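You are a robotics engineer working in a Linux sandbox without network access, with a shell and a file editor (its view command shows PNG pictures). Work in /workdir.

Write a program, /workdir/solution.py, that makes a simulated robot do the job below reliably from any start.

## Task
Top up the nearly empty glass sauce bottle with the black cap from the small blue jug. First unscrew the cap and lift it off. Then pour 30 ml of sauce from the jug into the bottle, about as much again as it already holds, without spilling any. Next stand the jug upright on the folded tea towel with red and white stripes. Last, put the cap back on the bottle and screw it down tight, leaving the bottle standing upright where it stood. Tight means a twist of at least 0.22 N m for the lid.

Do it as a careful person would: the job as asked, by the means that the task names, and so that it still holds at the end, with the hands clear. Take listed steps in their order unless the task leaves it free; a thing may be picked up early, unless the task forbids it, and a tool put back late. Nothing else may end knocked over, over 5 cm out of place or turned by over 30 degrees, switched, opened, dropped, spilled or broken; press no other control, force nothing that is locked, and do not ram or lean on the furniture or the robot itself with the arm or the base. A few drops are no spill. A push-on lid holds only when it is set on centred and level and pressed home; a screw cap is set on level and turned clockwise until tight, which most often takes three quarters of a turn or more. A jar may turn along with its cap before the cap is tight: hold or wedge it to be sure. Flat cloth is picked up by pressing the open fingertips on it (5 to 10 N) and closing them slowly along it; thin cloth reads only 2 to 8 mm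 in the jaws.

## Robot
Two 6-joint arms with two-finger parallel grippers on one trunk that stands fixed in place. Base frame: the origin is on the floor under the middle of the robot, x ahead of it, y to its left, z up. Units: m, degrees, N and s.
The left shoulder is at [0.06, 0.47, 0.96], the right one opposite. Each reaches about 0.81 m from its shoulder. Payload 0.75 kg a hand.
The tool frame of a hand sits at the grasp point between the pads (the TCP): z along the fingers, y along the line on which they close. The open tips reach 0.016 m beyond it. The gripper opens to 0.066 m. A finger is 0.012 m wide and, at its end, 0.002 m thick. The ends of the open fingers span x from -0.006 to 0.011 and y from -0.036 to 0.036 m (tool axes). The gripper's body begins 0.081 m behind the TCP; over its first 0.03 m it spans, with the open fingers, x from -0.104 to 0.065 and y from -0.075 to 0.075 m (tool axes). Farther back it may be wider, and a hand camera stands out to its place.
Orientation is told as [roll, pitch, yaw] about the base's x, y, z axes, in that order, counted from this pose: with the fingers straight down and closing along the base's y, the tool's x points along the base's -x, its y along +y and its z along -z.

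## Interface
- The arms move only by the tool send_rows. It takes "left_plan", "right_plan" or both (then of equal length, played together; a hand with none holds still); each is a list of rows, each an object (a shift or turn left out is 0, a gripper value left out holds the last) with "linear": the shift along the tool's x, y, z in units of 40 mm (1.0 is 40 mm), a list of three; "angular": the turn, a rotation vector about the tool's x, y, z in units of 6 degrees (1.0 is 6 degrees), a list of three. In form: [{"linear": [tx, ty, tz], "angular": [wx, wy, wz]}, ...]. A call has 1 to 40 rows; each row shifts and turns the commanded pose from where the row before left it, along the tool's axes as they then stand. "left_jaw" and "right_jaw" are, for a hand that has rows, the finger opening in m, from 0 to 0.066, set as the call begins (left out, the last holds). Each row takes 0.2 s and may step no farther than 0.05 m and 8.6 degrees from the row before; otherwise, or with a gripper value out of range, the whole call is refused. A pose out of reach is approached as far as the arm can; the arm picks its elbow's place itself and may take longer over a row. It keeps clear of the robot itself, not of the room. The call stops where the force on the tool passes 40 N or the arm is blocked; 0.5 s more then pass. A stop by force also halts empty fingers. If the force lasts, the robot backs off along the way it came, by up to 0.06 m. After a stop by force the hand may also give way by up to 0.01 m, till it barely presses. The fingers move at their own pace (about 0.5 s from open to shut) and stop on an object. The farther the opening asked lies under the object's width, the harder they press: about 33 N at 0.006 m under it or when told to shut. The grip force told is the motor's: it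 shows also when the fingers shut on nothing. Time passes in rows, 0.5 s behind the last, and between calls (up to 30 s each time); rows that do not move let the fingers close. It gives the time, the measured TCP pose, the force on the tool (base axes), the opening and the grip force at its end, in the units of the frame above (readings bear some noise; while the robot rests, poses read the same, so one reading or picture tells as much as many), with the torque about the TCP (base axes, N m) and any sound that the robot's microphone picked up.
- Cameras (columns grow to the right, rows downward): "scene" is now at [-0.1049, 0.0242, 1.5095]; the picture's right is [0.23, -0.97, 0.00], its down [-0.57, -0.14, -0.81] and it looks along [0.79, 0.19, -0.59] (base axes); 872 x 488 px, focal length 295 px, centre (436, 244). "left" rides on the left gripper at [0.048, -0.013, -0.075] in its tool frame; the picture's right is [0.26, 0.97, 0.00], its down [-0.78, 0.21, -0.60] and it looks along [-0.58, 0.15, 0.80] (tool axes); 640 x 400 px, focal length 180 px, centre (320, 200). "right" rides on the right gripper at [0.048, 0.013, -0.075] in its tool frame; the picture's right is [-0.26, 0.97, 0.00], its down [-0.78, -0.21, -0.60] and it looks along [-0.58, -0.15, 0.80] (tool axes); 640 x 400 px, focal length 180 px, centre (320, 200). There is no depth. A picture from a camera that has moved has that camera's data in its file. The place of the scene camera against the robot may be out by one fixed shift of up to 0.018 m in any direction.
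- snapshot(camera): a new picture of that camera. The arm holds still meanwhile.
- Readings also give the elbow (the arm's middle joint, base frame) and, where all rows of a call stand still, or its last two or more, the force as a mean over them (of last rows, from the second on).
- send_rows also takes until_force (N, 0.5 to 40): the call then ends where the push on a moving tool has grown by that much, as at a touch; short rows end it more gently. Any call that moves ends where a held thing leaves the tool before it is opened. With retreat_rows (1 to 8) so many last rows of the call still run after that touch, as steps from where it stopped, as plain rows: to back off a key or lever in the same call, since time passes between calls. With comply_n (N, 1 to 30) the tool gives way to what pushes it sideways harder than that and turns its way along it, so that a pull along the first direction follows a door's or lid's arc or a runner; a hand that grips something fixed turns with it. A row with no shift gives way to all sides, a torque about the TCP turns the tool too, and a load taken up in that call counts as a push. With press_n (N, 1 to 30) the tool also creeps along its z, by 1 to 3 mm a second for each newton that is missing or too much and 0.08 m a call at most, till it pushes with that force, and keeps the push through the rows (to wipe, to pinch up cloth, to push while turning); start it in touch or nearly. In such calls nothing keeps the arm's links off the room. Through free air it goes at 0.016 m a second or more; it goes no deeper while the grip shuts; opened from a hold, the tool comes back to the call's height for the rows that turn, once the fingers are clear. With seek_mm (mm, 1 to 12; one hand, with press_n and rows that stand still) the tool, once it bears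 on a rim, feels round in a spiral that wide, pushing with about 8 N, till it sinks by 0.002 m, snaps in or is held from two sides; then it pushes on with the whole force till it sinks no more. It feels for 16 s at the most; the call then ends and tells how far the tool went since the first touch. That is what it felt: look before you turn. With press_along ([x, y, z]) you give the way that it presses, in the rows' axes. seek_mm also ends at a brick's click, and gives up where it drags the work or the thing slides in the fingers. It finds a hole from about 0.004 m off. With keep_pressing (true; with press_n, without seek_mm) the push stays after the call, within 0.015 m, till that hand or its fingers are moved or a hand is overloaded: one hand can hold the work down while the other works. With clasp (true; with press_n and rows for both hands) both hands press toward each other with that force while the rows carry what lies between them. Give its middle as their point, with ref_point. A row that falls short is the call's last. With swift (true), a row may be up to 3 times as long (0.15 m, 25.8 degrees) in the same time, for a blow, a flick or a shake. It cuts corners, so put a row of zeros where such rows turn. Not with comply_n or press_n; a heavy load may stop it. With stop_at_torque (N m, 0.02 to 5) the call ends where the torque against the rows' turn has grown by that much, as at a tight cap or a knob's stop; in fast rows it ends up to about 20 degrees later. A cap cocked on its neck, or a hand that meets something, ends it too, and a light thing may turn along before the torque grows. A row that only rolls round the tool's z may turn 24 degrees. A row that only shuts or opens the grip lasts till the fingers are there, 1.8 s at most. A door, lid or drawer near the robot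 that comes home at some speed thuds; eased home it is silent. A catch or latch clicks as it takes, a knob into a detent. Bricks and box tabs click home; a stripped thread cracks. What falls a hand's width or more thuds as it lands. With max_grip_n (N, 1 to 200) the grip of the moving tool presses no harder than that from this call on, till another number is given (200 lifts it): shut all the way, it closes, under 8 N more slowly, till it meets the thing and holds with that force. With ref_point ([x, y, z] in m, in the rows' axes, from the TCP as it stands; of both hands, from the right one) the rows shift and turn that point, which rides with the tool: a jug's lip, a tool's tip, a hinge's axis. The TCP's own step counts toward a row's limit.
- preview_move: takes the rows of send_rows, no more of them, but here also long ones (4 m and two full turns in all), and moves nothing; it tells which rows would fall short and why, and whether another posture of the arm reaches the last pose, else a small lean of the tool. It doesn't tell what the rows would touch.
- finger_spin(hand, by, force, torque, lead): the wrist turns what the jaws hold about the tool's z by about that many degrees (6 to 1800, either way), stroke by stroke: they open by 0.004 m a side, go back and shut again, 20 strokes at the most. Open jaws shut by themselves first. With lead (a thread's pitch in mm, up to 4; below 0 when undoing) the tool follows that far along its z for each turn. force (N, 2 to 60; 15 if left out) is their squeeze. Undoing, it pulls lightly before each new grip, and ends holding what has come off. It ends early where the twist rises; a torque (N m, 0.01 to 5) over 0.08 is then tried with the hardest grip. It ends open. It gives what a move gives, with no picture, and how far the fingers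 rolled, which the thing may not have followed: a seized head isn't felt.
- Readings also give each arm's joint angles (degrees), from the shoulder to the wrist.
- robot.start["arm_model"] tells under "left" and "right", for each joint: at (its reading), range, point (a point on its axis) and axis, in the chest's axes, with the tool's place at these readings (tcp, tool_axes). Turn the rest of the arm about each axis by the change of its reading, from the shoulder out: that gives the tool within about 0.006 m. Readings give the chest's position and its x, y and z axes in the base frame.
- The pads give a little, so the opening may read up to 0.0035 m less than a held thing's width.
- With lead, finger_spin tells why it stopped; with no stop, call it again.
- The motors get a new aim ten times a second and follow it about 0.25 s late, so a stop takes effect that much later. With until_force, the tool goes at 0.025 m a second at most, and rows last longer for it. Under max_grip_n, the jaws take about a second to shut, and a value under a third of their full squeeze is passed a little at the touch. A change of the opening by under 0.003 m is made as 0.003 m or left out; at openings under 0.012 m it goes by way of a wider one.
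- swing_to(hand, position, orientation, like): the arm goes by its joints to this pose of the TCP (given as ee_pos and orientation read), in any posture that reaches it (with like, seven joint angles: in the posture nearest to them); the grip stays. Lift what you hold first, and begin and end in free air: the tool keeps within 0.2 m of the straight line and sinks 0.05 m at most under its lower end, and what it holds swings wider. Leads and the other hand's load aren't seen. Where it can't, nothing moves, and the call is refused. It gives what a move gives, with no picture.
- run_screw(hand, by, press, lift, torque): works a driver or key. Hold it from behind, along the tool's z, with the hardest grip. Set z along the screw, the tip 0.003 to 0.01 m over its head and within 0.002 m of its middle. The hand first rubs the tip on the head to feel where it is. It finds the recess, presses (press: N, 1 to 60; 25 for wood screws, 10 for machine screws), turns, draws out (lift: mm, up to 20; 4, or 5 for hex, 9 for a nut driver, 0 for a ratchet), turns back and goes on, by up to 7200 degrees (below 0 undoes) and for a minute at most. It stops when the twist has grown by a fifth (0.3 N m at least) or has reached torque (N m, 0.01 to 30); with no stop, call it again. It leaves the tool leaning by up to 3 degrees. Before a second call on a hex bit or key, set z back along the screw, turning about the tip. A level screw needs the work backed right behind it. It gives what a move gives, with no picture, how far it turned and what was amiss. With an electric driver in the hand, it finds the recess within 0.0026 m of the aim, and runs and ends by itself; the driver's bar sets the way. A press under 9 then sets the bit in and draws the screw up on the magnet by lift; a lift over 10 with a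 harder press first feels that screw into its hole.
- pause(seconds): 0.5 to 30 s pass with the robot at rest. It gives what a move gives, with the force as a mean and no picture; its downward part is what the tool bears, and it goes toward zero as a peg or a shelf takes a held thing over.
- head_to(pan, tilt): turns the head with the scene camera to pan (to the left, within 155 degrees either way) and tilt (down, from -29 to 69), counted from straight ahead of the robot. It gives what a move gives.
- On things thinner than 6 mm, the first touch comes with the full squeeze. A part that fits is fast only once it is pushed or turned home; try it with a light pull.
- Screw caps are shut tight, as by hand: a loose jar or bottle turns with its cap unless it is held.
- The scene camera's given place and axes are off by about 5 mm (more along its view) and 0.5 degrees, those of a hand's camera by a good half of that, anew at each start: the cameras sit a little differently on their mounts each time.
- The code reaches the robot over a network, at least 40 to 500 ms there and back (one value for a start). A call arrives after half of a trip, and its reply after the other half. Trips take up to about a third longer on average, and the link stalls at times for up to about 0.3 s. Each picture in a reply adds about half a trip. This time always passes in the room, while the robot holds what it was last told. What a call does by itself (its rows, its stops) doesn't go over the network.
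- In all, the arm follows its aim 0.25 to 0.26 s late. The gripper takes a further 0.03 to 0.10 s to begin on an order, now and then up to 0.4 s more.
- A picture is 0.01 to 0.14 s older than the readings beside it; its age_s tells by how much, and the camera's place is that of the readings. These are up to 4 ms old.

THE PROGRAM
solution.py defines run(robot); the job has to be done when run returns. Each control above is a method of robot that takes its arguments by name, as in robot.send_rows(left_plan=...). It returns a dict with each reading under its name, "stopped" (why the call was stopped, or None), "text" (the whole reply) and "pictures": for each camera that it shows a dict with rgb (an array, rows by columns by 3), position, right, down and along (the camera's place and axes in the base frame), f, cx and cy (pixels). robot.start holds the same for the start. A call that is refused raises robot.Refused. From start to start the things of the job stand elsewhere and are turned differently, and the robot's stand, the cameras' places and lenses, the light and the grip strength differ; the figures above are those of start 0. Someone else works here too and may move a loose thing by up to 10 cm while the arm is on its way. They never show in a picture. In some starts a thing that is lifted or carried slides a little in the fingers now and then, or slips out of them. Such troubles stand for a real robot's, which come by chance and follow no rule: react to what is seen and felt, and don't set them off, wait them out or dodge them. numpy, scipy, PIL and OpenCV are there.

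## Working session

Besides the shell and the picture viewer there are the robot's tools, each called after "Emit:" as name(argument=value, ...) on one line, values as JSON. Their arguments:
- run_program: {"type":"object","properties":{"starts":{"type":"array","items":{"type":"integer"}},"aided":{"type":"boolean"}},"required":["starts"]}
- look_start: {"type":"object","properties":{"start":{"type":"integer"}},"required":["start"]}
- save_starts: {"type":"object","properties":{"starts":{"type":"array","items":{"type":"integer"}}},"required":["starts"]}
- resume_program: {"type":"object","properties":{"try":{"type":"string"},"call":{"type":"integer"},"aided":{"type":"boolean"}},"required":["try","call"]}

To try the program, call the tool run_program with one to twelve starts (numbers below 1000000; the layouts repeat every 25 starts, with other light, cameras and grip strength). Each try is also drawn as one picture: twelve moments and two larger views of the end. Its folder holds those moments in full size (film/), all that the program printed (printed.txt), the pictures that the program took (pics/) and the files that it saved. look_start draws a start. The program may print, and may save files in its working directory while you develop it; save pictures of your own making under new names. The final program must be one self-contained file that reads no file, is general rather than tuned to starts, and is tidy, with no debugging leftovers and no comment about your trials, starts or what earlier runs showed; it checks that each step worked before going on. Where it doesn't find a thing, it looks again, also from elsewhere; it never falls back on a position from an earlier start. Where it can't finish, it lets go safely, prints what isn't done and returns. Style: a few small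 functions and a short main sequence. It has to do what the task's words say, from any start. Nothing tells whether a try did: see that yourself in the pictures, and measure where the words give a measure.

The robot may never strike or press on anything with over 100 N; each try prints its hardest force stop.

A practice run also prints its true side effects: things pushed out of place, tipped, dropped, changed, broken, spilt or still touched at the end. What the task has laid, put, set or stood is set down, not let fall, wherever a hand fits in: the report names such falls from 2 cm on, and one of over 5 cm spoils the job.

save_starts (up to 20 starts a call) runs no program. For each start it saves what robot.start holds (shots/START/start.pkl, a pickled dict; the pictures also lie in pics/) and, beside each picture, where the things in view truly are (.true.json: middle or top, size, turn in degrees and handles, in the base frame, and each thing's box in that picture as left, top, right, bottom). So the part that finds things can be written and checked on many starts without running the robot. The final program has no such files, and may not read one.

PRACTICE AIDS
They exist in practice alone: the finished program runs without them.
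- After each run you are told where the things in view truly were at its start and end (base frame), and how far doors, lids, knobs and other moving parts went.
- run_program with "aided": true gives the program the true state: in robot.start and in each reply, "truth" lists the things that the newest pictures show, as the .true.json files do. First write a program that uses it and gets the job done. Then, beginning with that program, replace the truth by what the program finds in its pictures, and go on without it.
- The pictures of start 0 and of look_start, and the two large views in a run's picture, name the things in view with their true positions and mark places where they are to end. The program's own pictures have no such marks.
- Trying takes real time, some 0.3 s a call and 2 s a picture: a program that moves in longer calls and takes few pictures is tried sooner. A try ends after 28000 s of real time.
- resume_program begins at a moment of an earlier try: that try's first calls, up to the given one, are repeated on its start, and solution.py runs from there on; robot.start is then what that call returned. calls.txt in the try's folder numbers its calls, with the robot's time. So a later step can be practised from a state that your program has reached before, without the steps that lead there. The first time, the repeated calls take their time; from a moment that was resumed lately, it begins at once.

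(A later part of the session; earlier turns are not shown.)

Emit:
run_program(starts=[0,3,6,7,34,10,12,15,16,21,47,39], aided=true)

```text
start 0: the program ran to its end; ended at 418 s after 123 calls; force stops 4, the hardest at 40 N; side effects: bottle was pushed out of place; cream jug is still touched; picture: runs/032_start0/film.png
truly, at the start (base frame, m): hot sauce bottle middle [0.542, 0.097, 0.999], turned 124.0 degrees; cream jug middle [0.482, 0.187, 0.965], turned 180.0 degrees; folded tea towel middle [0.366, -0.09, 0.923], turned 151.0 degrees; lid middle [0.542, 0.097, 1.078], turned 124.0 degrees; empty seltzer can middle [0.368, 0.485, 0.976], turned -90.0 degrees; empty seltzer can middle [0.368, 0.4, 0.976], turned -90.0 degrees; empty seltzer can middle [0.368, 0.57, 0.976], turned -90.0 degrees; date stamp middle [0.378, 0.247, 0.954], turned -90.0 degrees; can crusher ram middle [0.628, 0.45, 1.134], slid to -0.0 (shut 0.0, open 0.126); label card middle [0.538, 0.277, 0.916], turned 0.0 degrees; can crusher lever middle [0.675, 0.406, 1.301], turned to -0.0 degrees (shut 0.0, open 115.0)
truly, at the end (base frame, m): hot sauce bottle middle [0.319, 0.073, 0.999], turned 15.0 degrees; cream jug middle [0.52, 0.097, 0.97], turned -178.0 degrees; folded tea towel middle [0.366, -0.09, 0.923], turned 151.0 degrees; lid middle [0.4, 0.131, 0.923], turned -19.0 degrees; date stamp middle [0.378, 0.247, 0.954], turned -90.0 degrees; empty seltzer can middle [0.368, 0.485, 0.976], turned -90.0 degrees; label card middle [0.538, 0.277, 0.916], turned 0.0 degrees; empty seltzer can middle [0.368, 0.4, 0.976], turned -90.0 degrees; empty seltzer can middle [0.368, 0.57, 0.976], turned -90.0 degrees; empty carton middle [0.7, 0.05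, 1.032], turned -90.0 degrees; returns cupboard drawer middle [0.489, 0.17, 0.751], slid to 0.0 (shut 0.0, open 0.42); empty carton middle [0.7, -0.065, 1.032], turned -90.0 degrees; can crusher ram middle [0.628, 0.45, 1.134], slid to -0.0 (shut 0.0, open 0.126); spare jar middle [0.81, 0.15, 0.976], turned -180.0 degrees; lid middle [0.81, 0.15, 1.034], turned 180.0 degrees; empty carton middle [0.7, -0.18, 1.032], turned -90.0 degrees
truly, parts that move: can crusher ram slides from 0 (shut) to 126 (open) mm: -0 at the start, -0 to -0 on the way, -0 at the end; can crusher lever turns from 0 (shut) to 115 (open) degrees: -0 at the start, -0 to -0 on the way, -0 at the end; returns cupboard drawer slides from 0 (shut) to 420 (open) mm: 0 at the start, 0 to 0 on the way, 0 at the end
Trying to pour 30 ml into the bottle: the right hand was stopped: stopped in row 14 (right hand): the force on the tool passed its limit at 40 N (the readings are from after the stop); the commanded pose is now the measured one.
Trying to pour 30 ml into the bottle: the right hand was stopped: stopped in row 8 (right hand): the force on the tool passed its limit at 40 N (the readings are from after the stop); the commanded pose is now the measured one.
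Trying to pour 30 ml into the bottle: the right hand was stopped: stopped in row 5 (right hand): the force on the tool passed its limit at 40 N (the readings are from after the stop); the commanded pose is now the measured one.
Not done: pour 30 ml into the bottle; stand the jug on the towel; put the cap back on and screw it tight; stand the bottle where it stood
calls 123 clock 417.9 real 2769 {'snapshot': 328.4, 'send_rows': 2301.1} cpu 101 MB 235 03:41:25

start 3: the program ran to its end; ended at 1107 s after 363 calls; force stops 0; side effects: bottle was pushed out of place; picture: runs/032_start3/film.png
truly, at the start (base frame, m): hot sauce bottle middle [0.571, 0.138, 0.999], turned -119.0 degrees; cream jug middle [0.34, 0.187, 0.965], turned -86.0 degrees; folded tea towel middle [0.401, -0.012, 0.923], turned -97.0 degrees; lid middle [0.571, 0.138, 1.078], turned -119.0 degrees; empty seltzer can middle [0.368, 0.55, 0.976], turned -90.0 degrees; date stamp middle [0.344, 0.34, 0.954], turned -90.0 degrees; empty seltzer can middle [0.368, 0.635, 0.976], turned -90.0 degrees; empty seltzer can middle [0.368, 0.72, 0.976], turned -90.0 degrees; label card middle [0.504, 0.37, 0.916], turned 0.0 degrees; can crusher ram middle [0.628, 0.6, 1.134], slid to -0.0 (shut 0.0, open 0.126); can crusher lever middle [0.675, 0.556, 1.301], turned to -0.0 degrees (shut 0.0, open 115.0)
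truly, at the end (base frame, m): hot sauce bottle middle [0.348, -0.047, 1.014], turned -114.0 degrees; cream jug middle [0.569, -0.124, 0.965], turned 167.0 degrees; folded tea towel middle [0.401, -0.012, 0.923], turned -97.0 degrees; lid middle [0.487, 0.154, 0.923], turned 16.0 degrees; empty seltzer can middle [0.368, 0.55, 0.976], turned -90.0 degrees; date stamp middle [0.344, 0.34, 0.954], turned -90.0 degrees; empty seltzer can middle [0.368, 0.635, 0.976], turned -90.0 degrees; label card middle [0.504, 0.37, 0.916], turned 0.0 degrees; can crusher ram middle [0.628, 0.6, 1.134], slid to -0.0 (shut 0.0, open 0.126); can crusher lever middle [0.675, 0.556, 1.301], turned to -0.0 degrees (shut 0.0, open 115.0)
truly, parts that move: can crusher ram slides from 0 (shut) to 126 (open) mm: -0 at the start, -0 to -0 on the way, -0 at the end; can crusher lever turns from 0 (shut) to 115 (open) degrees: -0 at the start, -0 to -0 on the way, -0 at the end; returns cupboard drawer slides from 0 (shut) to 420 (open) mm: 0 at the start, 0 to 0 on the way, 0 at the end
Trying to pour 30 ml into the bottle: the jug gives no more sauce.
Trying to pour 30 ml into the bottle: the left hand does not see its thing where it should be.
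Trying to pour 30 ml into the bottle: the jug gives no more sauce.
Not done: pour 30 ml into the bottle; stand the jug on the towel; put the cap back on and screw it tight; stand the bottle where it stood
calls 363 clock 1106.3 real 5837 {'snapshot': 489.5, 'send_rows': 4549.3, 'pause': 494.4} cpu 274 MB 235 03:42:27

start 6: the program ran to its end; ended at 721 s after 266 calls; force stops 0; side effects: bottle was pushed out of place; picture: runs/032_start6/film.png
truly, at the start (base frame, m): hot sauce bottle middle [0.535, 0.164, 0.999], turned -133.0 degrees; cream jug middle [0.388, 0.109, 0.965], turned -27.0 degrees; folded tea towel middle [0.518, -0.088, 0.923], turned -88.0 degrees; lid middle [0.535, 0.164, 1.078], turned -133.0 degrees; empty seltzer can middle [0.368, 0.55, 0.976], turned -90.0 degrees; empty seltzer can middle [0.368, 0.635, 0.976], turned -90.0 degrees; empty seltzer can middle [0.368, 0.72, 0.976], turned -90.0 degrees; date stamp middle [0.378, 0.232, 0.954], turned -90.0 degrees; can crusher ram middle [0.628, 0.6, 1.134], slid to -0.0 (shut 0.0, open 0.126); label card middle [0.538, 0.262, 0.916], turned 0.0 degrees; can crusher lever middle [0.675, 0.556, 1.301], turned to -0.0 degrees (shut 0.0, open 115.0)
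truly, at the end (base frame, m): hot sauce bottle middle [0.363, -0.098, 0.999], turned 77.0 degrees; cream jug middle [0.387, 0.067, 0.965], turned -105.0 degrees; folded tea towel middle [0.508, -0.026, 0.923], turned -87.0 degrees; lid middle [0.346, 0.144, 0.923], turned 39.0 degrees; empty seltzer can middle [0.368, 0.55, 0.976], turned -90.0 degrees; empty seltzer can middle [0.368, 0.635, 0.976], turned -90.0 degrees; empty seltzer can middle [0.368, 0.72, 0.976], turned -90.0 degrees; date stamp middle [0.378, 0.232, 0.954], turned -90.0 degrees; can crusher ram middle [0.628, 0.6, 1.134], slid to -0.0 (shut 0.0, open 0.126); label card middle [0.538, 0.262, 0.916], turned 0.0 degrees; can crusher lever middle [0.675, 0.556, 1.301], turned to -0.0 degrees (shut 0.0, open 115.0)
truly, parts that move: can crusher ram slides from 0 (shut) to 126 (open) mm: -0 at the start, -0 to -0 on the way, -0 at the end; can crusher lever turns from 0 (shut) to 115 (open) degrees: -0 at the start, -0 to -0 on the way, -0 at the end; returns cupboard drawer slides from 0 (shut) to 420 (open) mm: 0 at the start, 0 to 0 on the way, 0 at the end
Trying to pour 30 ml into the bottle: what the right hand lifted slid in its fingers.
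Trying to pour 30 ml into the bottle: the jug gives no more sauce.
Trying to pour 30 ml into the bottle: the open bottle is not to be seen on the counter.
Not done: pour 30 ml into the bottle; stand the jug on the towel; put the cap back on and screw it tight; stand the bottle where it stood
calls 266 clock 721.3 real 2489 {'snapshot': 158.4, 'send_rows': 1911.3, 'pause': 132.7, 'head_to': 53.4} cpu 189 MB 240 03:42:34

start 7: the program ran to its end; ended at 957 s after 360 calls; force stops 0; side effects: bottle was pushed out of place; picture: runs/032_start7/film.png
truly, at the start (base frame, m): hot sauce bottle middle [0.509, 0.033, 0.999], turned 35.0 degrees; cream jug middle [0.511, 0.155, 0.965], turned -178.0 degrees; folded tea towel middle [0.465, -0.129, 0.923], turned -87.0 degrees; lid middle [0.509, 0.033, 1.078], turned 35.0 degrees; empty seltzer can middle [0.368, 0.5, 0.976], turned -90.0 degrees; empty seltzer can middle [0.368, 0.585, 0.976], turned -90.0 degrees; empty seltzer can middle [0.368, 0.67, 0.976], turned -90.0 degrees; date stamp middle [0.378, 0.232, 0.954], turned -90.0 degrees; can crusher ram middle [0.628, 0.55, 1.134], slid to -0.0 (shut 0.0, open 0.126); label card middle [0.538, 0.262, 0.916], turned 0.0 degrees; can crusher lever middle [0.675, 0.506, 1.301], turned to -0.0 degrees (shut 0.0, open 115.0)
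truly, at the end (base frame, m): hot sauce bottle middle [0.341, -0.017, 0.999], turned -58.0 degrees; cream jug middle [0.349, 0.124, 0.965], turned 127.0 degrees; folded tea towel middle [0.465, -0.129, 0.923], turned -87.0 degrees; lid middle [0.3, 0.475, 1.147], turned -137.0 degrees; empty seltzer can middle [0.368, 0.5, 0.976], turned -90.0 degrees; empty seltzer can middle [0.368, 0.585, 0.976], turned -90.0 degrees; empty seltzer can middle [0.368, 0.67, 0.976], turned -90.0 degrees; date stamp middle [0.378, 0.232, 0.954], turned -90.0 degrees; can crusher ram middle [0.628, 0.55, 1.134], slid to -0.0 (shut 0.0, open 0.126); can crusher lever middle [0.675, 0.506, 1.301], turned to -0.0 degrees (shut 0.0, open 115.0); label card middle [0.538, 0.262, 0.916], turned 0.0 degrees
truly, parts that move: can crusher ram slides from 0 (shut) to 126 (open) mm: -0 at the start, -0 to -0 on the way, -0 at the end; can crusher lever turns from 0 (shut) to 115 (open) degrees: -0 at the start, -0 to -0 on the way, -0 at the end; returns cupboard drawer slides from 0 (shut) to 420 (open) mm: 0 at the start, 0 to 0 on the way, 0 at the end
Trying to pour 30 ml into the bottle: the jug gives no more sauce.
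Trying to pour 30 ml into the bottle: the jug gives no more sauce.
Trying to pour 30 ml into the bottle: the jug gives no more sauce.
Not done: pour 30 ml into the bottle; stand the jug on the towel; put the cap back on and screw it tight; stand the bottle where it stood
calls 360 clock 956.9 real 4942 {'snapshot': 375.2, 'send_rows': 3910.7, 'pause': 387.1} cpu 236 MB 236 03:41:29

start 34: the program ran to its end; ended at 426 s after 140 calls; force stops 4, the hardest at 40 N; side effects: cream jug is still touched; picture: runs/032_start34/film.png
truly, at the start (base frame, m): hot sauce bottle middle [0.5, 0.049, 0.999], turned -45.0 degrees; cream jug middle [0.597, 0.158, 0.965], turned -4.0 degrees; folded tea towel middle [0.49, -0.158, 0.923], turned 109.0 degrees; lid middle [0.5, 0.049, 1.078], turned -45.0 degrees; empty seltzer can middle [0.418, 0.45, 0.976], turned -90.0 degrees; empty seltzer can middle [0.418, 0.535, 0.976], turned -90.0 degrees; empty seltzer can middle [0.418, 0.62, 0.976], turned -90.0 degrees; date stamp middle [0.459, 0.24, 0.954], turned -90.0 degrees; can crusher ram middle [0.678, 0.5, 1.134], slid to -0.0 (shut 0.0, open 0.126); label card middle [0.619, 0.27, 0.916], turned 0.0 degrees; can crusher lever middle [0.725, 0.456, 1.301], turned to -0.0 degrees (shut 0.0, open 115.0)
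truly, at the end (base frame, m): hot sauce bottle middle [0.394, 0.001, 0.999], turned -67.0 degrees; cream jug middle [0.494, 0.059, 0.968], turned -33.0 degrees; folded tea towel middle [0.49, -0.158, 0.923], turned 109.0 degrees; lid middle [0.413, 0.125, 0.923], turned 88.0 degrees; date stamp middle [0.459, 0.24, 0.954], turned -90.0 degrees; empty seltzer can middle [0.418, 0.45, 0.976], turned -90.0 degrees; empty carton middle [0.75, -0.015, 1.032], turned -90.0 degrees; empty seltzer can middle [0.418, 0.535, 0.976], turned -90.0 degrees; empty carton middle [0.75, 0.1, 1.032], turned -90.0 degrees; label card middle [0.619, 0.27, 0.916], turned 0.0 degrees; empty seltzer can middle [0.418, 0.62, 0.976], turned -90.0 degrees; empty carton middle [0.75, -0.13, 1.032], turned -90.0 degrees; returns cupboard drawer middle [0.539, 0.22, 0.751], slid to 0.0 (shut 0.0, open 0.42); spare jar middle [0.86, 0.2, 0.976], turned -180.0 degrees; lid middle [0.86, 0.2, 1.034], turned 180.0 degrees; can crusher ram middle [0.678, 0.5, 1.134], slid to -0.0 (shut 0.0, open 0.126)
truly, parts that move: can crusher ram slides from 0 (shut) to 126 (open) mm: -0 at the start, -0 to -0 on the way, -0 at the end; can crusher lever turns from 0 (shut) to 115 (open) degrees: -0 at the start, -0 to -0 on the way, -0 at the end; returns cupboard drawer slides from 0 (shut) to 420 (open) mm: 0 at the start, 0 to 0 on the way, 0 at the end
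Trying to pour 30 ml into the bottle: the right hand was stopped: stopped in row 7 (right hand): the force on the tool passed its limit at 40 N (the readings are from after the stop); the commanded pose is now the measured one.
Trying to pour 30 ml into the bottle: the right hand was stopped: stopped in row 6 (right hand): the force on the tool passed its limit at 40 N (the readings are from after the stop); the commanded pose is now the measured one.
Trying to pour 30 ml into the bottle: the right hand was stopped: stopped in row 6 (right hand): the force on the tool passed its limit at 40 N (the readings are from after the stop); the commanded pose is now the measured one.
Not done: pour 30 ml into the bottle; stand the jug on the towel; put the cap back on and screw it tight; stand the bottle where it stood
calls 140 clock 426.1 real 2778 {'snapshot': 228.8, 'send_rows': 2407.2} cpu 104 MB 242 03:42:33

start 10: the program ran to its end; ended at 773 s after 301 calls; force stops 0; side effects: empty can was pushed out of place; bottle was pushed out of place; picture: runs/032_start10/film.png
truly, at the start (base frame, m): hot sauce bottle middle [0.462, 0.099, 0.999], turned 10.0 degrees; cream jug middle [0.618, 0.07, 0.965], turned 106.0 degrees; folded tea towel middle [0.487, -0.292, 0.923], turned 123.0 degrees; lid middle [0.462, 0.099, 1.078], turned 10.0 degrees; empty seltzer can middle [0.368, 0.42, 0.976], turned -90.0 degrees; empty seltzer can middle [0.368, 0.335, 0.976], turned -90.0 degrees; empty seltzer can middle [0.368, 0.25, 0.976], turned -90.0 degrees; dirty plate middle [0.458, 0.68, 0.927], turned 180.0 degrees; can crusher ram middle [0.628, 0.3, 1.134], slid to -0.0 (shut 0.0, open 0.126); date stamp middle [0.378, 0.151, 0.954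], turned -90.0 degrees; label card middle [0.538, 0.181, 0.916], turned 0.0 degrees; empty carton middle [0.7, -0.33, 1.032], turned -90.0 degrees
truly, at the end (base frame, m): hot sauce bottle middle [0.351, -0.109, 0.999], turned -37.0 degrees; cream jug middle [0.343, 0.007, 0.965], turned 106.0 degrees; folded tea towel middle [0.487, -0.292, 0.923], turned 123.0 degrees; lid middle [0.388, 0.296, 0.923], turned 87.0 degrees; empty seltzer can middle [0.368, 0.42, 0.976], turned -90.0 degrees; empty seltzer can middle [0.366, 0.341, 0.976], turned -93.0 degrees; empty seltzer can middle [0.364, 0.237, 0.976], turned -50.0 degrees; dirty plate middle [0.458, 0.68, 0.927], turned 180.0 degrees; can crusher ram middle [0.628, 0.3, 1.134], slid to -0.0 (shut 0.0, open 0.126); date stamp middle [0.378, 0.151, 0.954], turned -90.0 degrees; empty carton middle [0.7, -0.33, 1.032], turned -90.0 degrees
truly, parts that move: can crusher ram slides from 0 (shut) to 126 (open) mm: -0 at the start, -0 to -0 on the way, -0 at the end; can crusher lever turns from 0 (shut) to 115 (open) degrees: -0 at the start, -0 to -0 on the way, -0 at the end; returns cupboard drawer slides from 0 (shut) to 420 (open) mm: 0 at the start, 0 to 0 on the way, 0 at the end
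Trying to stand the jug where the right hand can take its handle: the left hand was stopped: stopped in row 8 (left hand): the held thing left the tool; the commanded pose is now the measured one.
Trying to pour 30 ml into the bottle: the jug gives no more sauce.
Trying to pour 30 ml into the bottle: the left hand was stopped: stopped in row 18 (left hand): the held thing left the tool; the commanded pose is now the measured one.
Trying to pour 30 ml into the bottle: the jug gives no more sauce.
Not done: pour 30 ml into the bottle; stand the jug on the towel; put the cap back on and screw it tight; stand the bottle where it stood
calls 301 clock 772.9 real 4170 {'snapshot': 238.7, 'send_rows': 3428.7, 'pause': 252.8} cpu 210 MB 239 03:41:29

start 12: the program ran to its end; ended at 1078 s after 399 calls; force stops 0; side effects: spilled 7 ml or g; spilled 7 ml, and the words allow no drop; something was spilt; picture: runs/032_start12/film.png
truly, at the start (base frame, m): hot sauce bottle middle [0.402, 0.006, 0.999], turned -4.0 degrees; cream jug middle [0.482, 0.174, 0.965], turned 180.0 degrees; folded tea towel middle [0.354, -0.166, 0.923], turned -152.0 degrees; lid middle [0.402, 0.006, 1.078], turned -4.0 degrees; empty seltzer can middle [0.368, 0.435, 0.976], turned -90.0 degrees; empty seltzer can middle [0.368, 0.52, 0.976], turned -90.0 degrees; empty seltzer can middle [0.368, 0.35, 0.976], turned -90.0 degrees; date stamp middle [0.378, 0.234, 0.954], turned -90.0 degrees; can crusher ram middle [0.628, 0.4, 1.134], slid to -0.0 (shut 0.0, open 0.126); label card middle [0.538, 0.264, 0.916], turned 0.0 degrees; can crusher lever middle [0.675, 0.356, 1.301], turned to -0.0 degrees (shut 0.0, open 115.0); dirty plate middle [0.458, 0.78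, 0.927], turned 180.0 degrees
truly, at the end (base frame, m): hot sauce bottle middle [0.45, -0.049, 0.999], turned 5.0 degrees; cream jug middle [0.53, -0.306, 0.965], turned 168.0 degrees; folded tea towel middle [0.354, -0.166, 0.923], turned -152.0 degrees; lid middle [0.365, 0.041, 0.923], turned -123.0 degrees; empty seltzer can middle [0.368, 0.435, 0.976], turned -90.0 degrees; empty seltzer can middle [0.368, 0.52, 0.976], turned -90.0 degrees; empty seltzer can middle [0.368, 0.35, 0.976], turned -90.0 degrees; date stamp middle [0.378, 0.234, 0.954], turned -90.0 degrees; can crusher ram middle [0.628, 0.4, 1.134], slid to -0.0 (shut 0.0, open 0.126); label card middle [0.538, 0.264, 0.916], turned 0.0 degrees; can crusher lever middle [0.675, 0.356, 1.301], turned to -0.0 degrees (shut 0.0, open 115.0); dirty plate middle [0.458, 0.78, 0.927], turned 180.0 degrees
truly, parts that move: can crusher ram slides from 0 (shut) to 126 (open) mm: -0 at the start, -0 to -0 on the way, -0 at the end; can crusher lever turns from 0 (shut) to 115 (open) degrees: -0 at the start, -0 to -0 on the way, -0 at the end; returns cupboard drawer slides from 0 (shut) to 420 (open) mm: 0 at the start, 0 to 0 on the way, 0 at the end
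Trying to pour 30 ml into the bottle: the jug gives no more sauce.
Trying to pour 30 ml into the bottle: the jug gives no more sauce.
Trying to pour 30 ml into the bottle: the jug gives no more sauce.
Not done: pour 30 ml into the bottle; stand the jug on the towel; put the cap back on and screw it tight; stand the bottle where it stood
calls 399 clock 1078.2 real 7920 {'snapshot': 542.9, 'send_rows': 6523.9, 'pause': 475.6} cpu 332 MB 241 03:42:35

start 15: the program ran to its end; ended at 387 s after 140 calls; force stops 4, the hardest at 40 N; side effects: cream jug is still touched; picture: runs/032_start15/film.png
truly, at the start (base frame, m): hot sauce bottle middle [0.41, 0.089, 0.999], turned -124.0 degrees; cream jug middle [0.571, 0.165, 0.965], turned 176.0 degrees; folded tea towel middle [0.408, -0.101, 0.923], turned -141.0 degrees; lid middle [0.41, 0.089, 1.078], turned -124.0 degrees; empty seltzer can middle [0.368, 0.5, 0.976], turned -90.0 degrees; empty seltzer can middle [0.368, 0.585, 0.976], turned -90.0 degrees; empty seltzer can middle [0.368, 0.67, 0.976], turned -90.0 degrees; date stamp middle [0.378, 0.238, 0.954], turned -90.0 degrees; can crusher ram middle [0.628, 0.55, 1.134], slid to -0.0 (shut 0.0, open 0.126); label card middle [0.538, 0.268, 0.916], turned 0.0 degrees; can crusher lever middle [0.675, 0.506, 1.301], turned to -0.0 degrees (shut 0.0, open 115.0)
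truly, at the end (base frame, m): hot sauce bottle middle [0.359, 0.075, 0.999], turned 63.0 degrees; cream jug middle [0.525, 0.072, 0.973], turned 176.0 degrees; folded tea towel middle [0.408, -0.101, 0.923], turned -141.0 degrees; lid middle [0.434, 0.155, 0.923], turned 90.0 degrees; date stamp middle [0.378, 0.238, 0.954], turned -90.0 degrees; empty seltzer can middle [0.368, 0.5, 0.976], turned -90.0 degrees; label card middle [0.538, 0.268, 0.916], turned 0.0 degrees; empty carton middle [0.7, 0.035, 1.032], turned -90.0 degrees; empty seltzer can middle [0.368, 0.585, 0.976], turned -90.0 degrees; empty carton middle [0.7, 0.15, 1.032], turned -90.0 degrees; empty carton middle [0.7, -0.08, 1.032], turned -90.0 degrees; empty seltzer can middle [0.368, 0.67, 0.976], turned -90.0 degrees; returns cupboard drawer middle [0.489, 0.27, 0.751], slid to 0.0 (shut 0.0, open 0.42); can crusher ram middle [0.628, 0.55, 1.134], slid to -0.0 (shut 0.0, open 0.126); spare jar middle [0.81, 0.25, 0.976], turned -180.0 degrees; lid middle [0.81, 0.25, 1.034], turned 180.0 degrees
truly, parts that move: can crusher ram slides from 0 (shut) to 126 (open) mm: -0 at the start, -0 to -0 on the way, -0 at the end; can crusher lever turns from 0 (shut) to 115 (open) degrees: -0 at the start, -0 to -0 on the way, -0 at the end; returns cupboard drawer slides from 0 (shut) to 420 (open) mm: 0 at the start, 0 to 0 on the way, 0 at the end
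Trying to pour 30 ml into the bottle: the right hand was stopped: stopped in row 7 (right hand): the force on the tool passed its limit at 40 N (the readings are from after the stop); the commanded pose is now the measured one.
Trying to pour 30 ml into the bottle: the right hand was stopped: stopped in row 6 (right hand): the force on the tool passed its limit at 40 N (the readings are from after the stop); the commanded pose is now the measured one.
Trying to pour 30 ml into the bottle: the right hand was stopped: stopped in row 6 (right hand): the force on the tool passed its limit at 40 N (the readings are from after the stop); the commanded pose is now the measured one.
Not done: pour 30 ml into the bottle; stand the jug on the towel; put the cap back on and screw it tight; stand the bottle where it stood
calls 140 clock 387.2 real 2570 {'snapshot': 222.0, 'send_rows': 2226.8} cpu 94 MB 243 03:41:29

start 16: the program ran to its end; ended at 503 s after 166 calls; force stops 4, the hardest at 40 N; side effects: bottle was pushed out of place; cream jug is still touched; picture: runs/032_start16/film.png
truly, at the start (base frame, m): hot sauce bottle middle [0.602, 0.052, 0.999], turned 175.0 degrees; cream jug middle [0.48, 0.193, 0.965], turned 105.0 degrees; folded tea towel middle [0.395, -0.091, 0.923], turned -84.0 degrees; lid middle [0.602, 0.052, 1.078], turned 175.0 degrees; empty seltzer can middle [0.368, 0.55, 0.976], turned -90.0 degrees; empty seltzer can middle [0.368, 0.635, 0.976], turned -90.0 degrees; date stamp middle [0.378, 0.3, 0.954], turned -90.0 degrees; empty seltzer can middle [0.368, 0.72, 0.976], turned -90.0 degrees; can crusher ram middle [0.628, 0.6, 1.134], slid to -0.0 (shut 0.0, open 0.126); label card middle [0.538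, 0.33, 0.916], turned 0.0 degrees; can crusher lever middle [0.675, 0.556, 1.301], turned to -0.0 degrees (shut 0.0, open 115.0)
truly, at the end (base frame, m): hot sauce bottle middle [0.322, 0.065, 0.999], turned 10.0 degrees; cream jug middle [0.548, 0.047, 0.971], turned -165.0 degrees; folded tea towel middle [0.395, -0.091, 0.923], turned -84.0 degrees; lid middle [0.411, 0.153, 0.923], turned -109.0 degrees; empty carton middle [0.7, 0.085, 1.032], turned -90.0 degrees; empty carton middle [0.7, -0.03, 1.032], turned -90.0 degrees; empty seltzer can middle [0.368, 0.55, 0.976], turned -90.0 degrees; empty seltzer can middle [0.368, 0.635, 0.976], turned -90.0 degrees; empty carton middle [0.7, 0.2, 1.032], turned -90.0 degrees; date stamp middle [0.378, 0.3, 0.954], turned -90.0 degrees; label card middle [0.538, 0.33, 0.916], turned 0.0 degrees; empty seltzer can middle [0.368, 0.72, 0.976], turned -90.0 degrees; can crusher ram middle [0.628, 0.6, 1.134], slid to -0.0 (shut 0.0, open 0.126); returns cupboard drawer middle [0.489, 0.32, 0.751], slid to 0.0 (shut 0.0, open 0.42); spare jar middle [0.81, 0.3, 0.976], turned -180.0 degrees; can crusher lever middle [0.675, 0.556, 1.301], turned to -0.0 degrees (shut 0.0, open 115.0)
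truly, parts that move: can crusher ram slides from 0 (shut) to 126 (open) mm: -0 at the start, -0 to -0 on the way, -0 at the end; can crusher lever turns from 0 (shut) to 115 (open) degrees: -0 at the start, -0 to -0 on the way, -0 at the end; returns cupboard drawer slides from 0 (shut) to 420 (open) mm: 0 at the start, 0 to 0 on the way, 0 at the end
Trying to stand the jug where the right hand can take its handle: the left hand was stopped: stopped in row 13 (left hand): the held thing left the tool; the commanded pose is now the measured one.
Trying to pour 30 ml into the bottle: the right hand was stopped: stopped in row 14 (right hand): the force on the tool passed its limit at 40 N (the readings are from after the stop); the commanded pose is now the measured one.
Trying to pour 30 ml into the bottle: the right hand was stopped: stopped in row 6 (right hand): the force on the tool passed its limit at 40 N (the readings are from after the stop); the commanded pose is now the measured one.
Trying to pour 30 ml into the bottle: the right hand was stopped: stopped in row 6 (right hand): the force on the tool passed its limit at 40 N (the readings are from after the stop); the commanded pose is now the measured one.
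Not done: pour 30 ml into the bottle; stand the jug on the towel; put the cap back on and screw it tight; stand the bottle where it stood
calls 166 clock 503.1 real 3122 {'snapshot': 282.7, 'send_rows': 2657.3} cpu 138 MB 241 03:40:25

start 21: the program ran to its end; ended at 403 s after 140 calls; force stops 4, the hardest at 40 N; side effects: bottle was pushed out of place; cream jug is still touched; picture: runs/032_start21/film.png
truly, at the start (base frame, m): hot sauce bottle middle [0.659, 0.287, 0.999], turned 18.0 degrees; cream jug middle [0.533, 0.287, 0.965], turned 148.0 degrees; folded tea towel middle [0.426, 0.033, 0.923], turned -108.0 degrees; lid middle [0.659, 0.287, 1.078], turned 18.0 degrees; empty seltzer can middle [0.418, 0.5, 0.976], turned -90.0 degrees; empty seltzer can middle [0.418, 0.585, 0.976], turned -90.0 degrees; date stamp middle [0.428, 0.411, 0.954], turned -90.0 degrees; empty seltzer can middle [0.418, 0.67, 0.976], turned -90.0 degrees; label card middle [0.588, 0.441, 0.916], turned 0.0 degrees; can crusher ram middle [0.678, 0.55, 1.134], slid to -0.0 (shut 0.0, open 0.126); can crusher lever middle [0.725, 0.506, 1.301], turned to -0.0 degrees (shut 0.0, open 115.0)
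truly, at the end (base frame, m): hot sauce bottle middle [0.434, -0.126, 0.999], turned 7.0 degrees; cream jug middle [0.421, 0.155, 0.973], turned 177.0 degrees; folded tea towel middle [0.426, 0.033, 0.923], turned -108.0 degrees; lid middle [0.438, 0.289, 0.923], turned -11.0 degrees; empty seltzer can middle [0.418, 0.5, 0.976], turned -90.0 degrees; empty seltzer can middle [0.418, 0.585, 0.976], turned -90.0 degrees; date stamp middle [0.428, 0.411, 0.954], turned -90.0 degrees; empty seltzer can middle [0.418, 0.67, 0.976], turned -90.0 degrees; returns cupboard drawer middle [0.539, 0.27, 0.751], slid to 0.0 (shut 0.0, open 0.42); label card middle [0.588, 0.441, 0.916], turned 0.0 degrees; empty carton middle [0.75, 0.15, 1.032], turned -90.0 degrees; can crusher ram middle [0.678, 0.55, 1.134], slid to -0.0 (shut 0.0, open 0.126); empty carton middle [0.75, 0.035, 1.032], turned -90.0 degrees; empty carton middle [0.75, -0.08, 1.032], turned -90.0 degrees; can crusher lever middle [0.725, 0.506, 1.301], turned to -0.0 degrees (shut 0.0, open 115.0)
truly, parts that move: can crusher ram slides from 0 (shut) to 126 (open) mm: -0 at the start, -0 to -0 on the way, -0 at the end; can crusher lever turns from 0 (shut) to 115 (open) degrees: -0 at the start, -0 to -0 on the way, -0 at the end; returns cupboard drawer slides from 0 (shut) to 420 (open) mm: 0 at the start, 0 to 0 on the way, 0 at the end
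Trying to pour 30 ml into the bottle: the right hand was stopped: stopped in row 7 (right hand): the force on the tool passed its limit at 40 N (the readings are from after the stop); the commanded pose is now the measured one.
Trying to pour 30 ml into the bottle: the right hand was stopped: stopped in row 7 (right hand): the force on the tool passed its limit at 40 N (the readings are from after the stop); the commanded pose is now the measured one.
Trying to pour 30 ml into the bottle: the right hand was stopped: stopped in row 6 (right hand): the force on the tool passed its limit at 40 N (the readings are from after the stop); the commanded pose is now the measured one.
Not done: pour 30 ml into the bottle; stand the jug on the towel; put the cap back on and screw it tight; stand the bottle where it stood
calls 140 clock 402.7 real 2744 {'snapshot': 172.3, 'send_rows': 2446.8} cpu 95 MB 243 03:40:25

start 47: the program ran to its end; ended at 1217 s after 370 calls; force stops 0; side effects: spilled 5 ml, and the words allow no drop; bottle was pushed out of place; picture: runs/032_start47/film.png
truly, at the start (base frame, m): hot sauce bottle middle [0.496, 0.06, 0.999], turned -7.0 degrees; cream jug middle [0.39, 0.189, 0.965], turned 1.0 degrees; folded tea towel middle [0.486, -0.118, 0.923], turned -17.0 degrees; lid middle [0.496, 0.06, 1.078], turned -7.0 degrees; empty seltzer can middle [0.368, 0.45, 0.976], turned -90.0 degrees; empty seltzer can middle [0.368, 0.535, 0.976], turned -90.0 degrees; empty seltzer can middle [0.368, 0.62, 0.976], turned -90.0 degrees; date stamp middle [0.279, 0.24, 0.954], turned -90.0 degrees; can crusher ram middle [0.628, 0.5, 1.134], slid to -0.0 (shut 0.0, open 0.126); label card middle [0.439, 0.27, 0.916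], turned 0.0 degrees; can crusher lever middle [0.675, 0.456, 1.301], turned to -0.0 degrees (shut 0.0, open 115.0)
truly, at the end (base frame, m): hot sauce bottle middle [0.347, -0.089, 0.999], turned -31.0 degrees; cream jug middle [0.346, 0.068, 0.965], turned 106.0 degrees; folded tea towel middle [0.486, -0.118, 0.923], turned -17.0 degrees; lid middle [0.097, 0.031, 0.156], turned -152.0 degrees; label card middle [0.439, 0.27, 0.916], turned 0.0 degrees; date stamp middle [0.279, 0.24, 0.954], turned -91.0 degrees; empty seltzer can middle [0.368, 0.45, 0.976], turned -90.0 degrees; empty carton middle [0.7, 0.1, 1.032], turned -90.0 degrees; returns cupboard drawer middle [0.489, 0.22, 0.751], slid to 0.0 (shut 0.0, open 0.42); empty seltzer can middle [0.368, 0.535, 0.976], turned -90.0 degrees; empty carton middle [0.7, -0.015, 1.032], turned -90.0 degrees; can crusher ram middle [0.628, 0.5, 1.134], slid to -0.0 (shut 0.0, open 0.126); lid middle [0.81, 0.2, 1.034], turned 180.0 degrees; spare jar middle [0.81, 0.2, 0.976], turned -180.0 degrees; empty seltzer can middle [0.368, 0.62, 0.976], turned -90.0 degrees; can crusher lever middle [0.675, 0.456, 1.301], turned to -0.0 degrees (shut 0.0, open 115.0)
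truly, parts that move: can crusher ram slides from 0 (shut) to 126 (open) mm: -0 at the start, -0 to -0 on the way, -0 at the end; can crusher lever turns from 0 (shut) to 115 (open) degrees: -0 at the start, -0 to -0 on the way, -0 at the end; returns cupboard drawer slides from 0 (shut) to 420 (open) mm: 0 at the start, 0 to 0 on the way, 0 at the end
Trying to stand the jug where the right hand can take its handle: no room to take the jug's handle.
Trying to stand the jug where the right hand can take its handle: what the left hand lifted slid in its fingers.
Trying to pour 30 ml into the bottle: the jug gives no more sauce.
Trying to pour 30 ml into the bottle: the two pictures of the jug do not agree.
Trying to pour 30 ml into the bottle: the jug gives no more sauce.
Not done: pour 30 ml into the bottle; stand the jug on the towel; put the cap back on and screw it tight; stand the bottle where it stood
calls 370 clock 1216.9 real 6632 {'snapshot': 483.9, 'send_rows': 5449.9, 'pause': 281.4, 'head_to': 20.0} cpu 347 MB 347 03:40:21

start 39: the program ran to its end; ended at 954 s after 307 calls; force stops 0; side effects: bottle was pushed out of place; picture: runs/032_start39/film.png
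truly, at the start (base frame, m): hot sauce bottle middle [0.421, 0.061, 0.999], turned -27.0 degrees; cream jug middle [0.572, 0.136, 0.965], turned -166.0 degrees; folded tea towel middle [0.515, -0.14, 0.923], turned 0.0 degrees; lid middle [0.421, 0.061, 1.078], turned -27.0 degrees; empty seltzer can middle [0.368, 0.435, 0.976], turned -90.0 degrees; empty seltzer can middle [0.368, 0.52, 0.976], turned -90.0 degrees; empty seltzer can middle [0.368, 0.35, 0.976], turned -90.0 degrees; can crusher ram middle [0.628, 0.4, 1.134], slid to -0.0 (shut 0.0, open 0.126); date stamp middle [0.378, 0.213, 0.954], turned -90.0 degrees; label card middle [0.538, 0.243, 0.916], turned 0.0 degrees; can crusher lever middle [0.675, 0.356, 1.301], turned to -0.0 degrees (shut 0.0, open 115.0); dirty plate middle [0.458, 0.78, 0.927], turned 180.0 degrees
truly, at the end (base frame, m): hot sauce bottle middle [0.37, -0.084, 0.999], turned -66.0 degrees; cream jug middle [0.34, -0.284, 0.965], turned 91.0 degrees; folded tea towel middle [0.515, -0.14, 0.923], turned 0.0 degrees; lid middle [0.265, -0.143, 0.923], turned -45.0 degrees; empty seltzer can middle [0.368, 0.435, 0.976], turned -90.0 degrees; empty seltzer can middle [0.368, 0.52, 0.976], turned -90.0 degrees; empty seltzer can middle [0.368, 0.35, 0.976], turned -90.0 degrees; can crusher ram middle [0.628, 0.4, 1.134], slid to -0.0 (shut 0.0, open 0.126); date stamp middle [0.378, 0.213, 0.954], turned -90.0 degrees; label card middle [0.538, 0.243, 0.916], turned 0.0 degrees; dirty plate middle [0.458, 0.78, 0.927], turned 180.0 degrees; can crusher lever middle [0.675, 0.356, 1.301], turned to -0.0 degrees (shut 0.0, open 115.0)
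truly, parts that move: can crusher ram slides from 0 (shut) to 126 (open) mm: -0 at the start, -0 to -0 on the way, -0 at the end; can crusher lever turns from 0 (shut) to 115 (open) degrees: -0 at the start, -0 to -0 on the way, -0 at the end; returns cupboard drawer slides from 0 (shut) to 420 (open) mm: 0 at the start, 0 to 0 on the way, 0 at the end
Trying to stand the jug where the right hand can take its handle: the left hand was stopped: stopped in row 9 (left hand): the held thing left the tool; the commanded pose is now the measured one.
Trying to pour 30 ml into the bottle: the jug gives no more sauce.
Trying to pour 30 ml into the bottle: the jug gives no more sauce.
Trying to pour 30 ml into the bottle: the left hand was stopped: stopped in row 9 (left hand): the held thing left the tool; the commanded pose is now the measured one.
Not done: pour 30 ml into the bottle; stand the jug on the towel; put the cap back on and screw it tight; stand the bottle where it stood
calls 307 clock 954.0 real 5460 {'snapshot': 516.8, 'send_rows': 4402.1, 'pause': 284.3} cpu 219 MB 237 03:40:24
```

```bash
cd /workdir/runs; grep -n "==  pour" -A52 032_start7/log.txt | cut -c1-210 | head -60
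```

```text
42:==  pour at call 99
43-[100] #21 pour/fetch_jug/seek scene q0.56 [361. 135.] -26 
44-plan take the jug's handle [1] 0.92
45-[103] #22 pour/fetch_jug/grasp/approach q0.50 [12  3  4] [-1 -1 -2] 
46-[105] #23 pour/fetch_jug/grasp q0.40 [-4  2  3] [0 1 0] 
47-[107] #24 pour/fetch_jug/grasp q0.34 [-1  0  0] [0 0 1] 
48-[112] pour/fetch_jug/grasp right grip 0.0088 hot s[341 -17 999]y-58.0t0 cream[346 131 965]y150.0t1 lid[ 299  474 1150]y-138.0t2
49-[114] #25 pour/fetch_jug/lift_off/check q0.36 [ 1 -2 -4] [3 2 2] 
50-[117] #26 pour/find_pour/seek scene q0.33 [339.  -3.] -145 
51-plan pour [105, 90, 1, 38] 0.53
52-[120] #27 pour/approach q0.30 [-9 -4  5] [-2  2  0] 
53-[125] #28 pour/align/align/look/look q0.34 [11  7  1] [ 1 -1 -3] 
54-[127] #30 pour/align/align/look/look q0.30 [-11  -6   1] [-1  1  1] 
55-[127] #32 pour/align/align q0.47 [ 3 -3  3] [-5  1 -8] 
56-  stereo [0.13 0.18 0.28 0.35 0.36 0.36 0.27 0.15 0.16] [[1, 19], [-1, 9], [-1, 8], [-1, 6], [0, 0], [0, 0], [1, -2], [3, -10], [4, -17]]
57-[127] aligned lip [ -6.6   0.3 251.8] [ -5.7 -10.  254.4] [ -3.  22. -10.] hot s[341 -17 999]y-58.0t0 cream[ 265  -42 1142]y-175.0t21
58-[129] #33 pour/align/align/look/look q0.30 [ 0 -1  0] [0 0 1] 
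59-[131] #35 pour/align/align/look/look q0.37 [11  8 -1] [ 1 -1 -2] 
60-[131] #37 pour/align/align q0.48 [ 0 -1 -2] [ 1 -1  1] 
61-  stereo [0.16 0.19 0.28 0.35 0.37 0.33 0.33 0.22 0.19] [[2, 13], [2, 8], [2, 0], [2, 0], [0, 0], [-1, -2], [-1, -2], [-1, -6], [-1, -9]]
62-[131] aligned lip [ -1.6  -0.6 201. ] [ -1.4   1.  199.1] [ 0. 30.  2.] hot s[341 -17 999]y-58.0t0 cream[ 267  -40 1098]y-164.0t29
63-[132] #38 gauge 23.2 {'tilt': 30.0} lean 29.8 lip [ -1.4   1.  199.1] hot s[341 -17 999]y-58.0t0 cream[ 267  -40 1098]y-164.0t29
64-[132] #39 pour/trickle/track q0.54 [2 0 1] [-1  0  0] 
65-[136] #40 gauge 23.2 {'tilt': 33.5, 'error': -0.8, 'missing': 30.0} lean 33.7 lip [  4.3   0.8 188.9] hot s[341 -17 999]y-58.0t0 cream[ 269  -39 1092]y-166.0t33
66-[136] #41 pour/trickle/track q0.52 [-1 -1  0] [-1 -1  0] 
67-[139] #42 gauge 23.6 {'tilt': 37.0, 'error': -0.8, 'missing': 30.0} lean 36.9 lip [  2.8  -0.3 189. ] hot s[341 -17 999]y-58.0t0 cream[ 269  -39 1097]y-166.0t36
68-[139] #43 pour/trickle/track q0.48 [0 0 1] [0 0 0] 
69-[142] #44 gauge 22.8 {'tilt': 40.5, 'error': -0.8, 'missing': 29.4} lean 40.4 lip [  3.    0.1 186.3] hot s[341 -17 999]y-58.0t0 cream[ 268  -39 1098]y-166.0t39
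70-[142] #45 pour/trickle/track q0.48 [0 0 0] [0 0 0] 
71-[145] #46 gauge 22.6 {'tilt': 44.0, 'error': -0.8, 'missing': 30.6} lean 43.8 lip [  4.7   0.1 184.1] hot s[341 -17 999]y-58.0t0 cream[ 269  -39 1100]y-166.0t43
72-[145] #47 pour/trickle/track q0.49 [0 0 0] [0 0 0] 
73-[148] #48 gauge 23.6 {'tilt': 47.5, 'error': -0.8, 'missing': 30.9} lean 47.1 lip [  4.   -0.1 184.6] hot s[341 -17 999]y-58.0t0 cream[ 269  -39 1106]y-165.0t46
74-[148] #49 pour/trickle/track q0.47 [0 0 1] [0 0 0] 
75-[151] #50 gauge 25.0 {'tilt': 51.0, 'error': -0.8, 'missing': 29.4} lean 50.6 lip [  4.1   0.2 184.1] hot s[341 -17 999]y-58.0t0 cream[ 269  -39 1109]y-166.0t49
76-[151] #51 pour/trickle/track q0.47 [0 0 0] [0 0 0] 
77-[154] #52 gauge 30.8 {'tilt': 54.5, 'error': -0.8, 'missing': 27.3} lean 54.0 lip [  4.4   0.7 183.8] hot s[341 -17 999]y-58.0t0 cream[ 270  -38 1114]y-166.0t53
78-[154] #53 pour/trickle/track q0.50 [0 0 0] [-1  0  0] 
79-[157] #54 gauge 34.0 {'tilt': 58.0, 'error': -0.8, 'missing': 18.5} lean 57.5 lip [  3.7  -0.3 184.3] hot s[341 -17 999]y-58.0t0 cream[ 271  -38 1119]y-165.0t56
80-[157] #55 pour/trickle/track q0.47 [ 0 -1  1] [-1  0 -1] 
81-[160] #56 gauge 33.4 {'tilt': 61.5, 'error': -0.8, 'missing': 13.7} lean 60.9 lip [  4.3   0.6 184.8] hot s[341 -17 999]y-58.0t0 cream[ 273  -37 1123]y-165.0t60
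82-[160] #57 pour/trickle/track q0.50 [0 0 0] [-1  0  1] 
83-[163] #58 gauge 33.8 {'tilt': 65.0, 'error': -0.8, 'missing': 14.6} lean 64.3 lip [  4.1   0.6 185.7] hot s[341 -17 999]y-58.0t0 cream[ 275  -37 1129]y-165.0t63
84-[163] #59 pour/trickle/track q0.50 [0 0 1] [-1  0  0] 
85-[167] #60 gauge 32.2 {'tilt': 68.5, 'error': -0.8, 'missing': 14.0} lean 68.7 lip [  4.2  -0.1 181.5] hot s[341 -17 999]y-58.0t0 cream[ 276  -37 1129]y-166.0t67
86-[167] #61 pour/trickle/track q0.50 [-1  0  0] [-1 -1  1] 
87-[170] #62 gauge 32.2 {'tilt': 72.0, 'error': -0.8, 'missing': 16.4} lean 72.1 lip [  2.9  -0.8 182.2] hot s[341 -17 999]y-58.0t0 cream[ 278  -37 1134]y-166.0t71
88-[170] #63 pour/trickle/track q0.48 [0 1 0] [ 0 -1  1] 
89-[173] #64 gauge 33.4 {'tilt': 75.5, 'error': -0.8, 'missing': 16.4} lean 75.5 lip [  3.4  -0.9 182.5] hot s[341 -17 999]y-58.0t0 cream[ 280  -37 1138]y-167.0t74
90-[173] #65 pour/trickle/track q0.44 [-1  1  0] [ 0 -1  0] 
91-[176] #66 gauge 33.6 {'tilt': 79.0, 'error': -0.8, 'missing': 14.6} lean 78.9 lip [  4.3  -0.9 183.3] hot s[341 -17 999]y-58.0t0 cream[ 284  -36 1142]y-166.0t78
92-[176] #67 pour/trickle/track q0.43 [-1  2  0] [-1 -1  2] 
93-[182] #68 gauge 31.8 {'tilt': 82.5, 'error': -0.8, 'missing': 14.3} lean 82.6 lip [  3.8   0.3 182.4] hot s[341 -17 999]y-58.0t0 cream[ 285  -34 1146]y-167.0t81
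94-[182] #69 pour/trickle/track q0.44 [-1  2  0] [0 0 2] 
--
97:==  pour at call 194
98-[195] #71 pour/find_pour/seek scene q0.32 [339.  -4.] -146 
99-plan pour [105, 90, 1, 38] 0.53
100-[198] #72 pour/approach q0.23 [-8 -3  7] [-2  2  0] 
101-[198] #73 pour/approach q0.23 [-8 -3  8] [-3  2  0] 
102-[204] #74 pour/align/align/look/look q0.24 [11  2 -2] [ 1 -1  0] 
```

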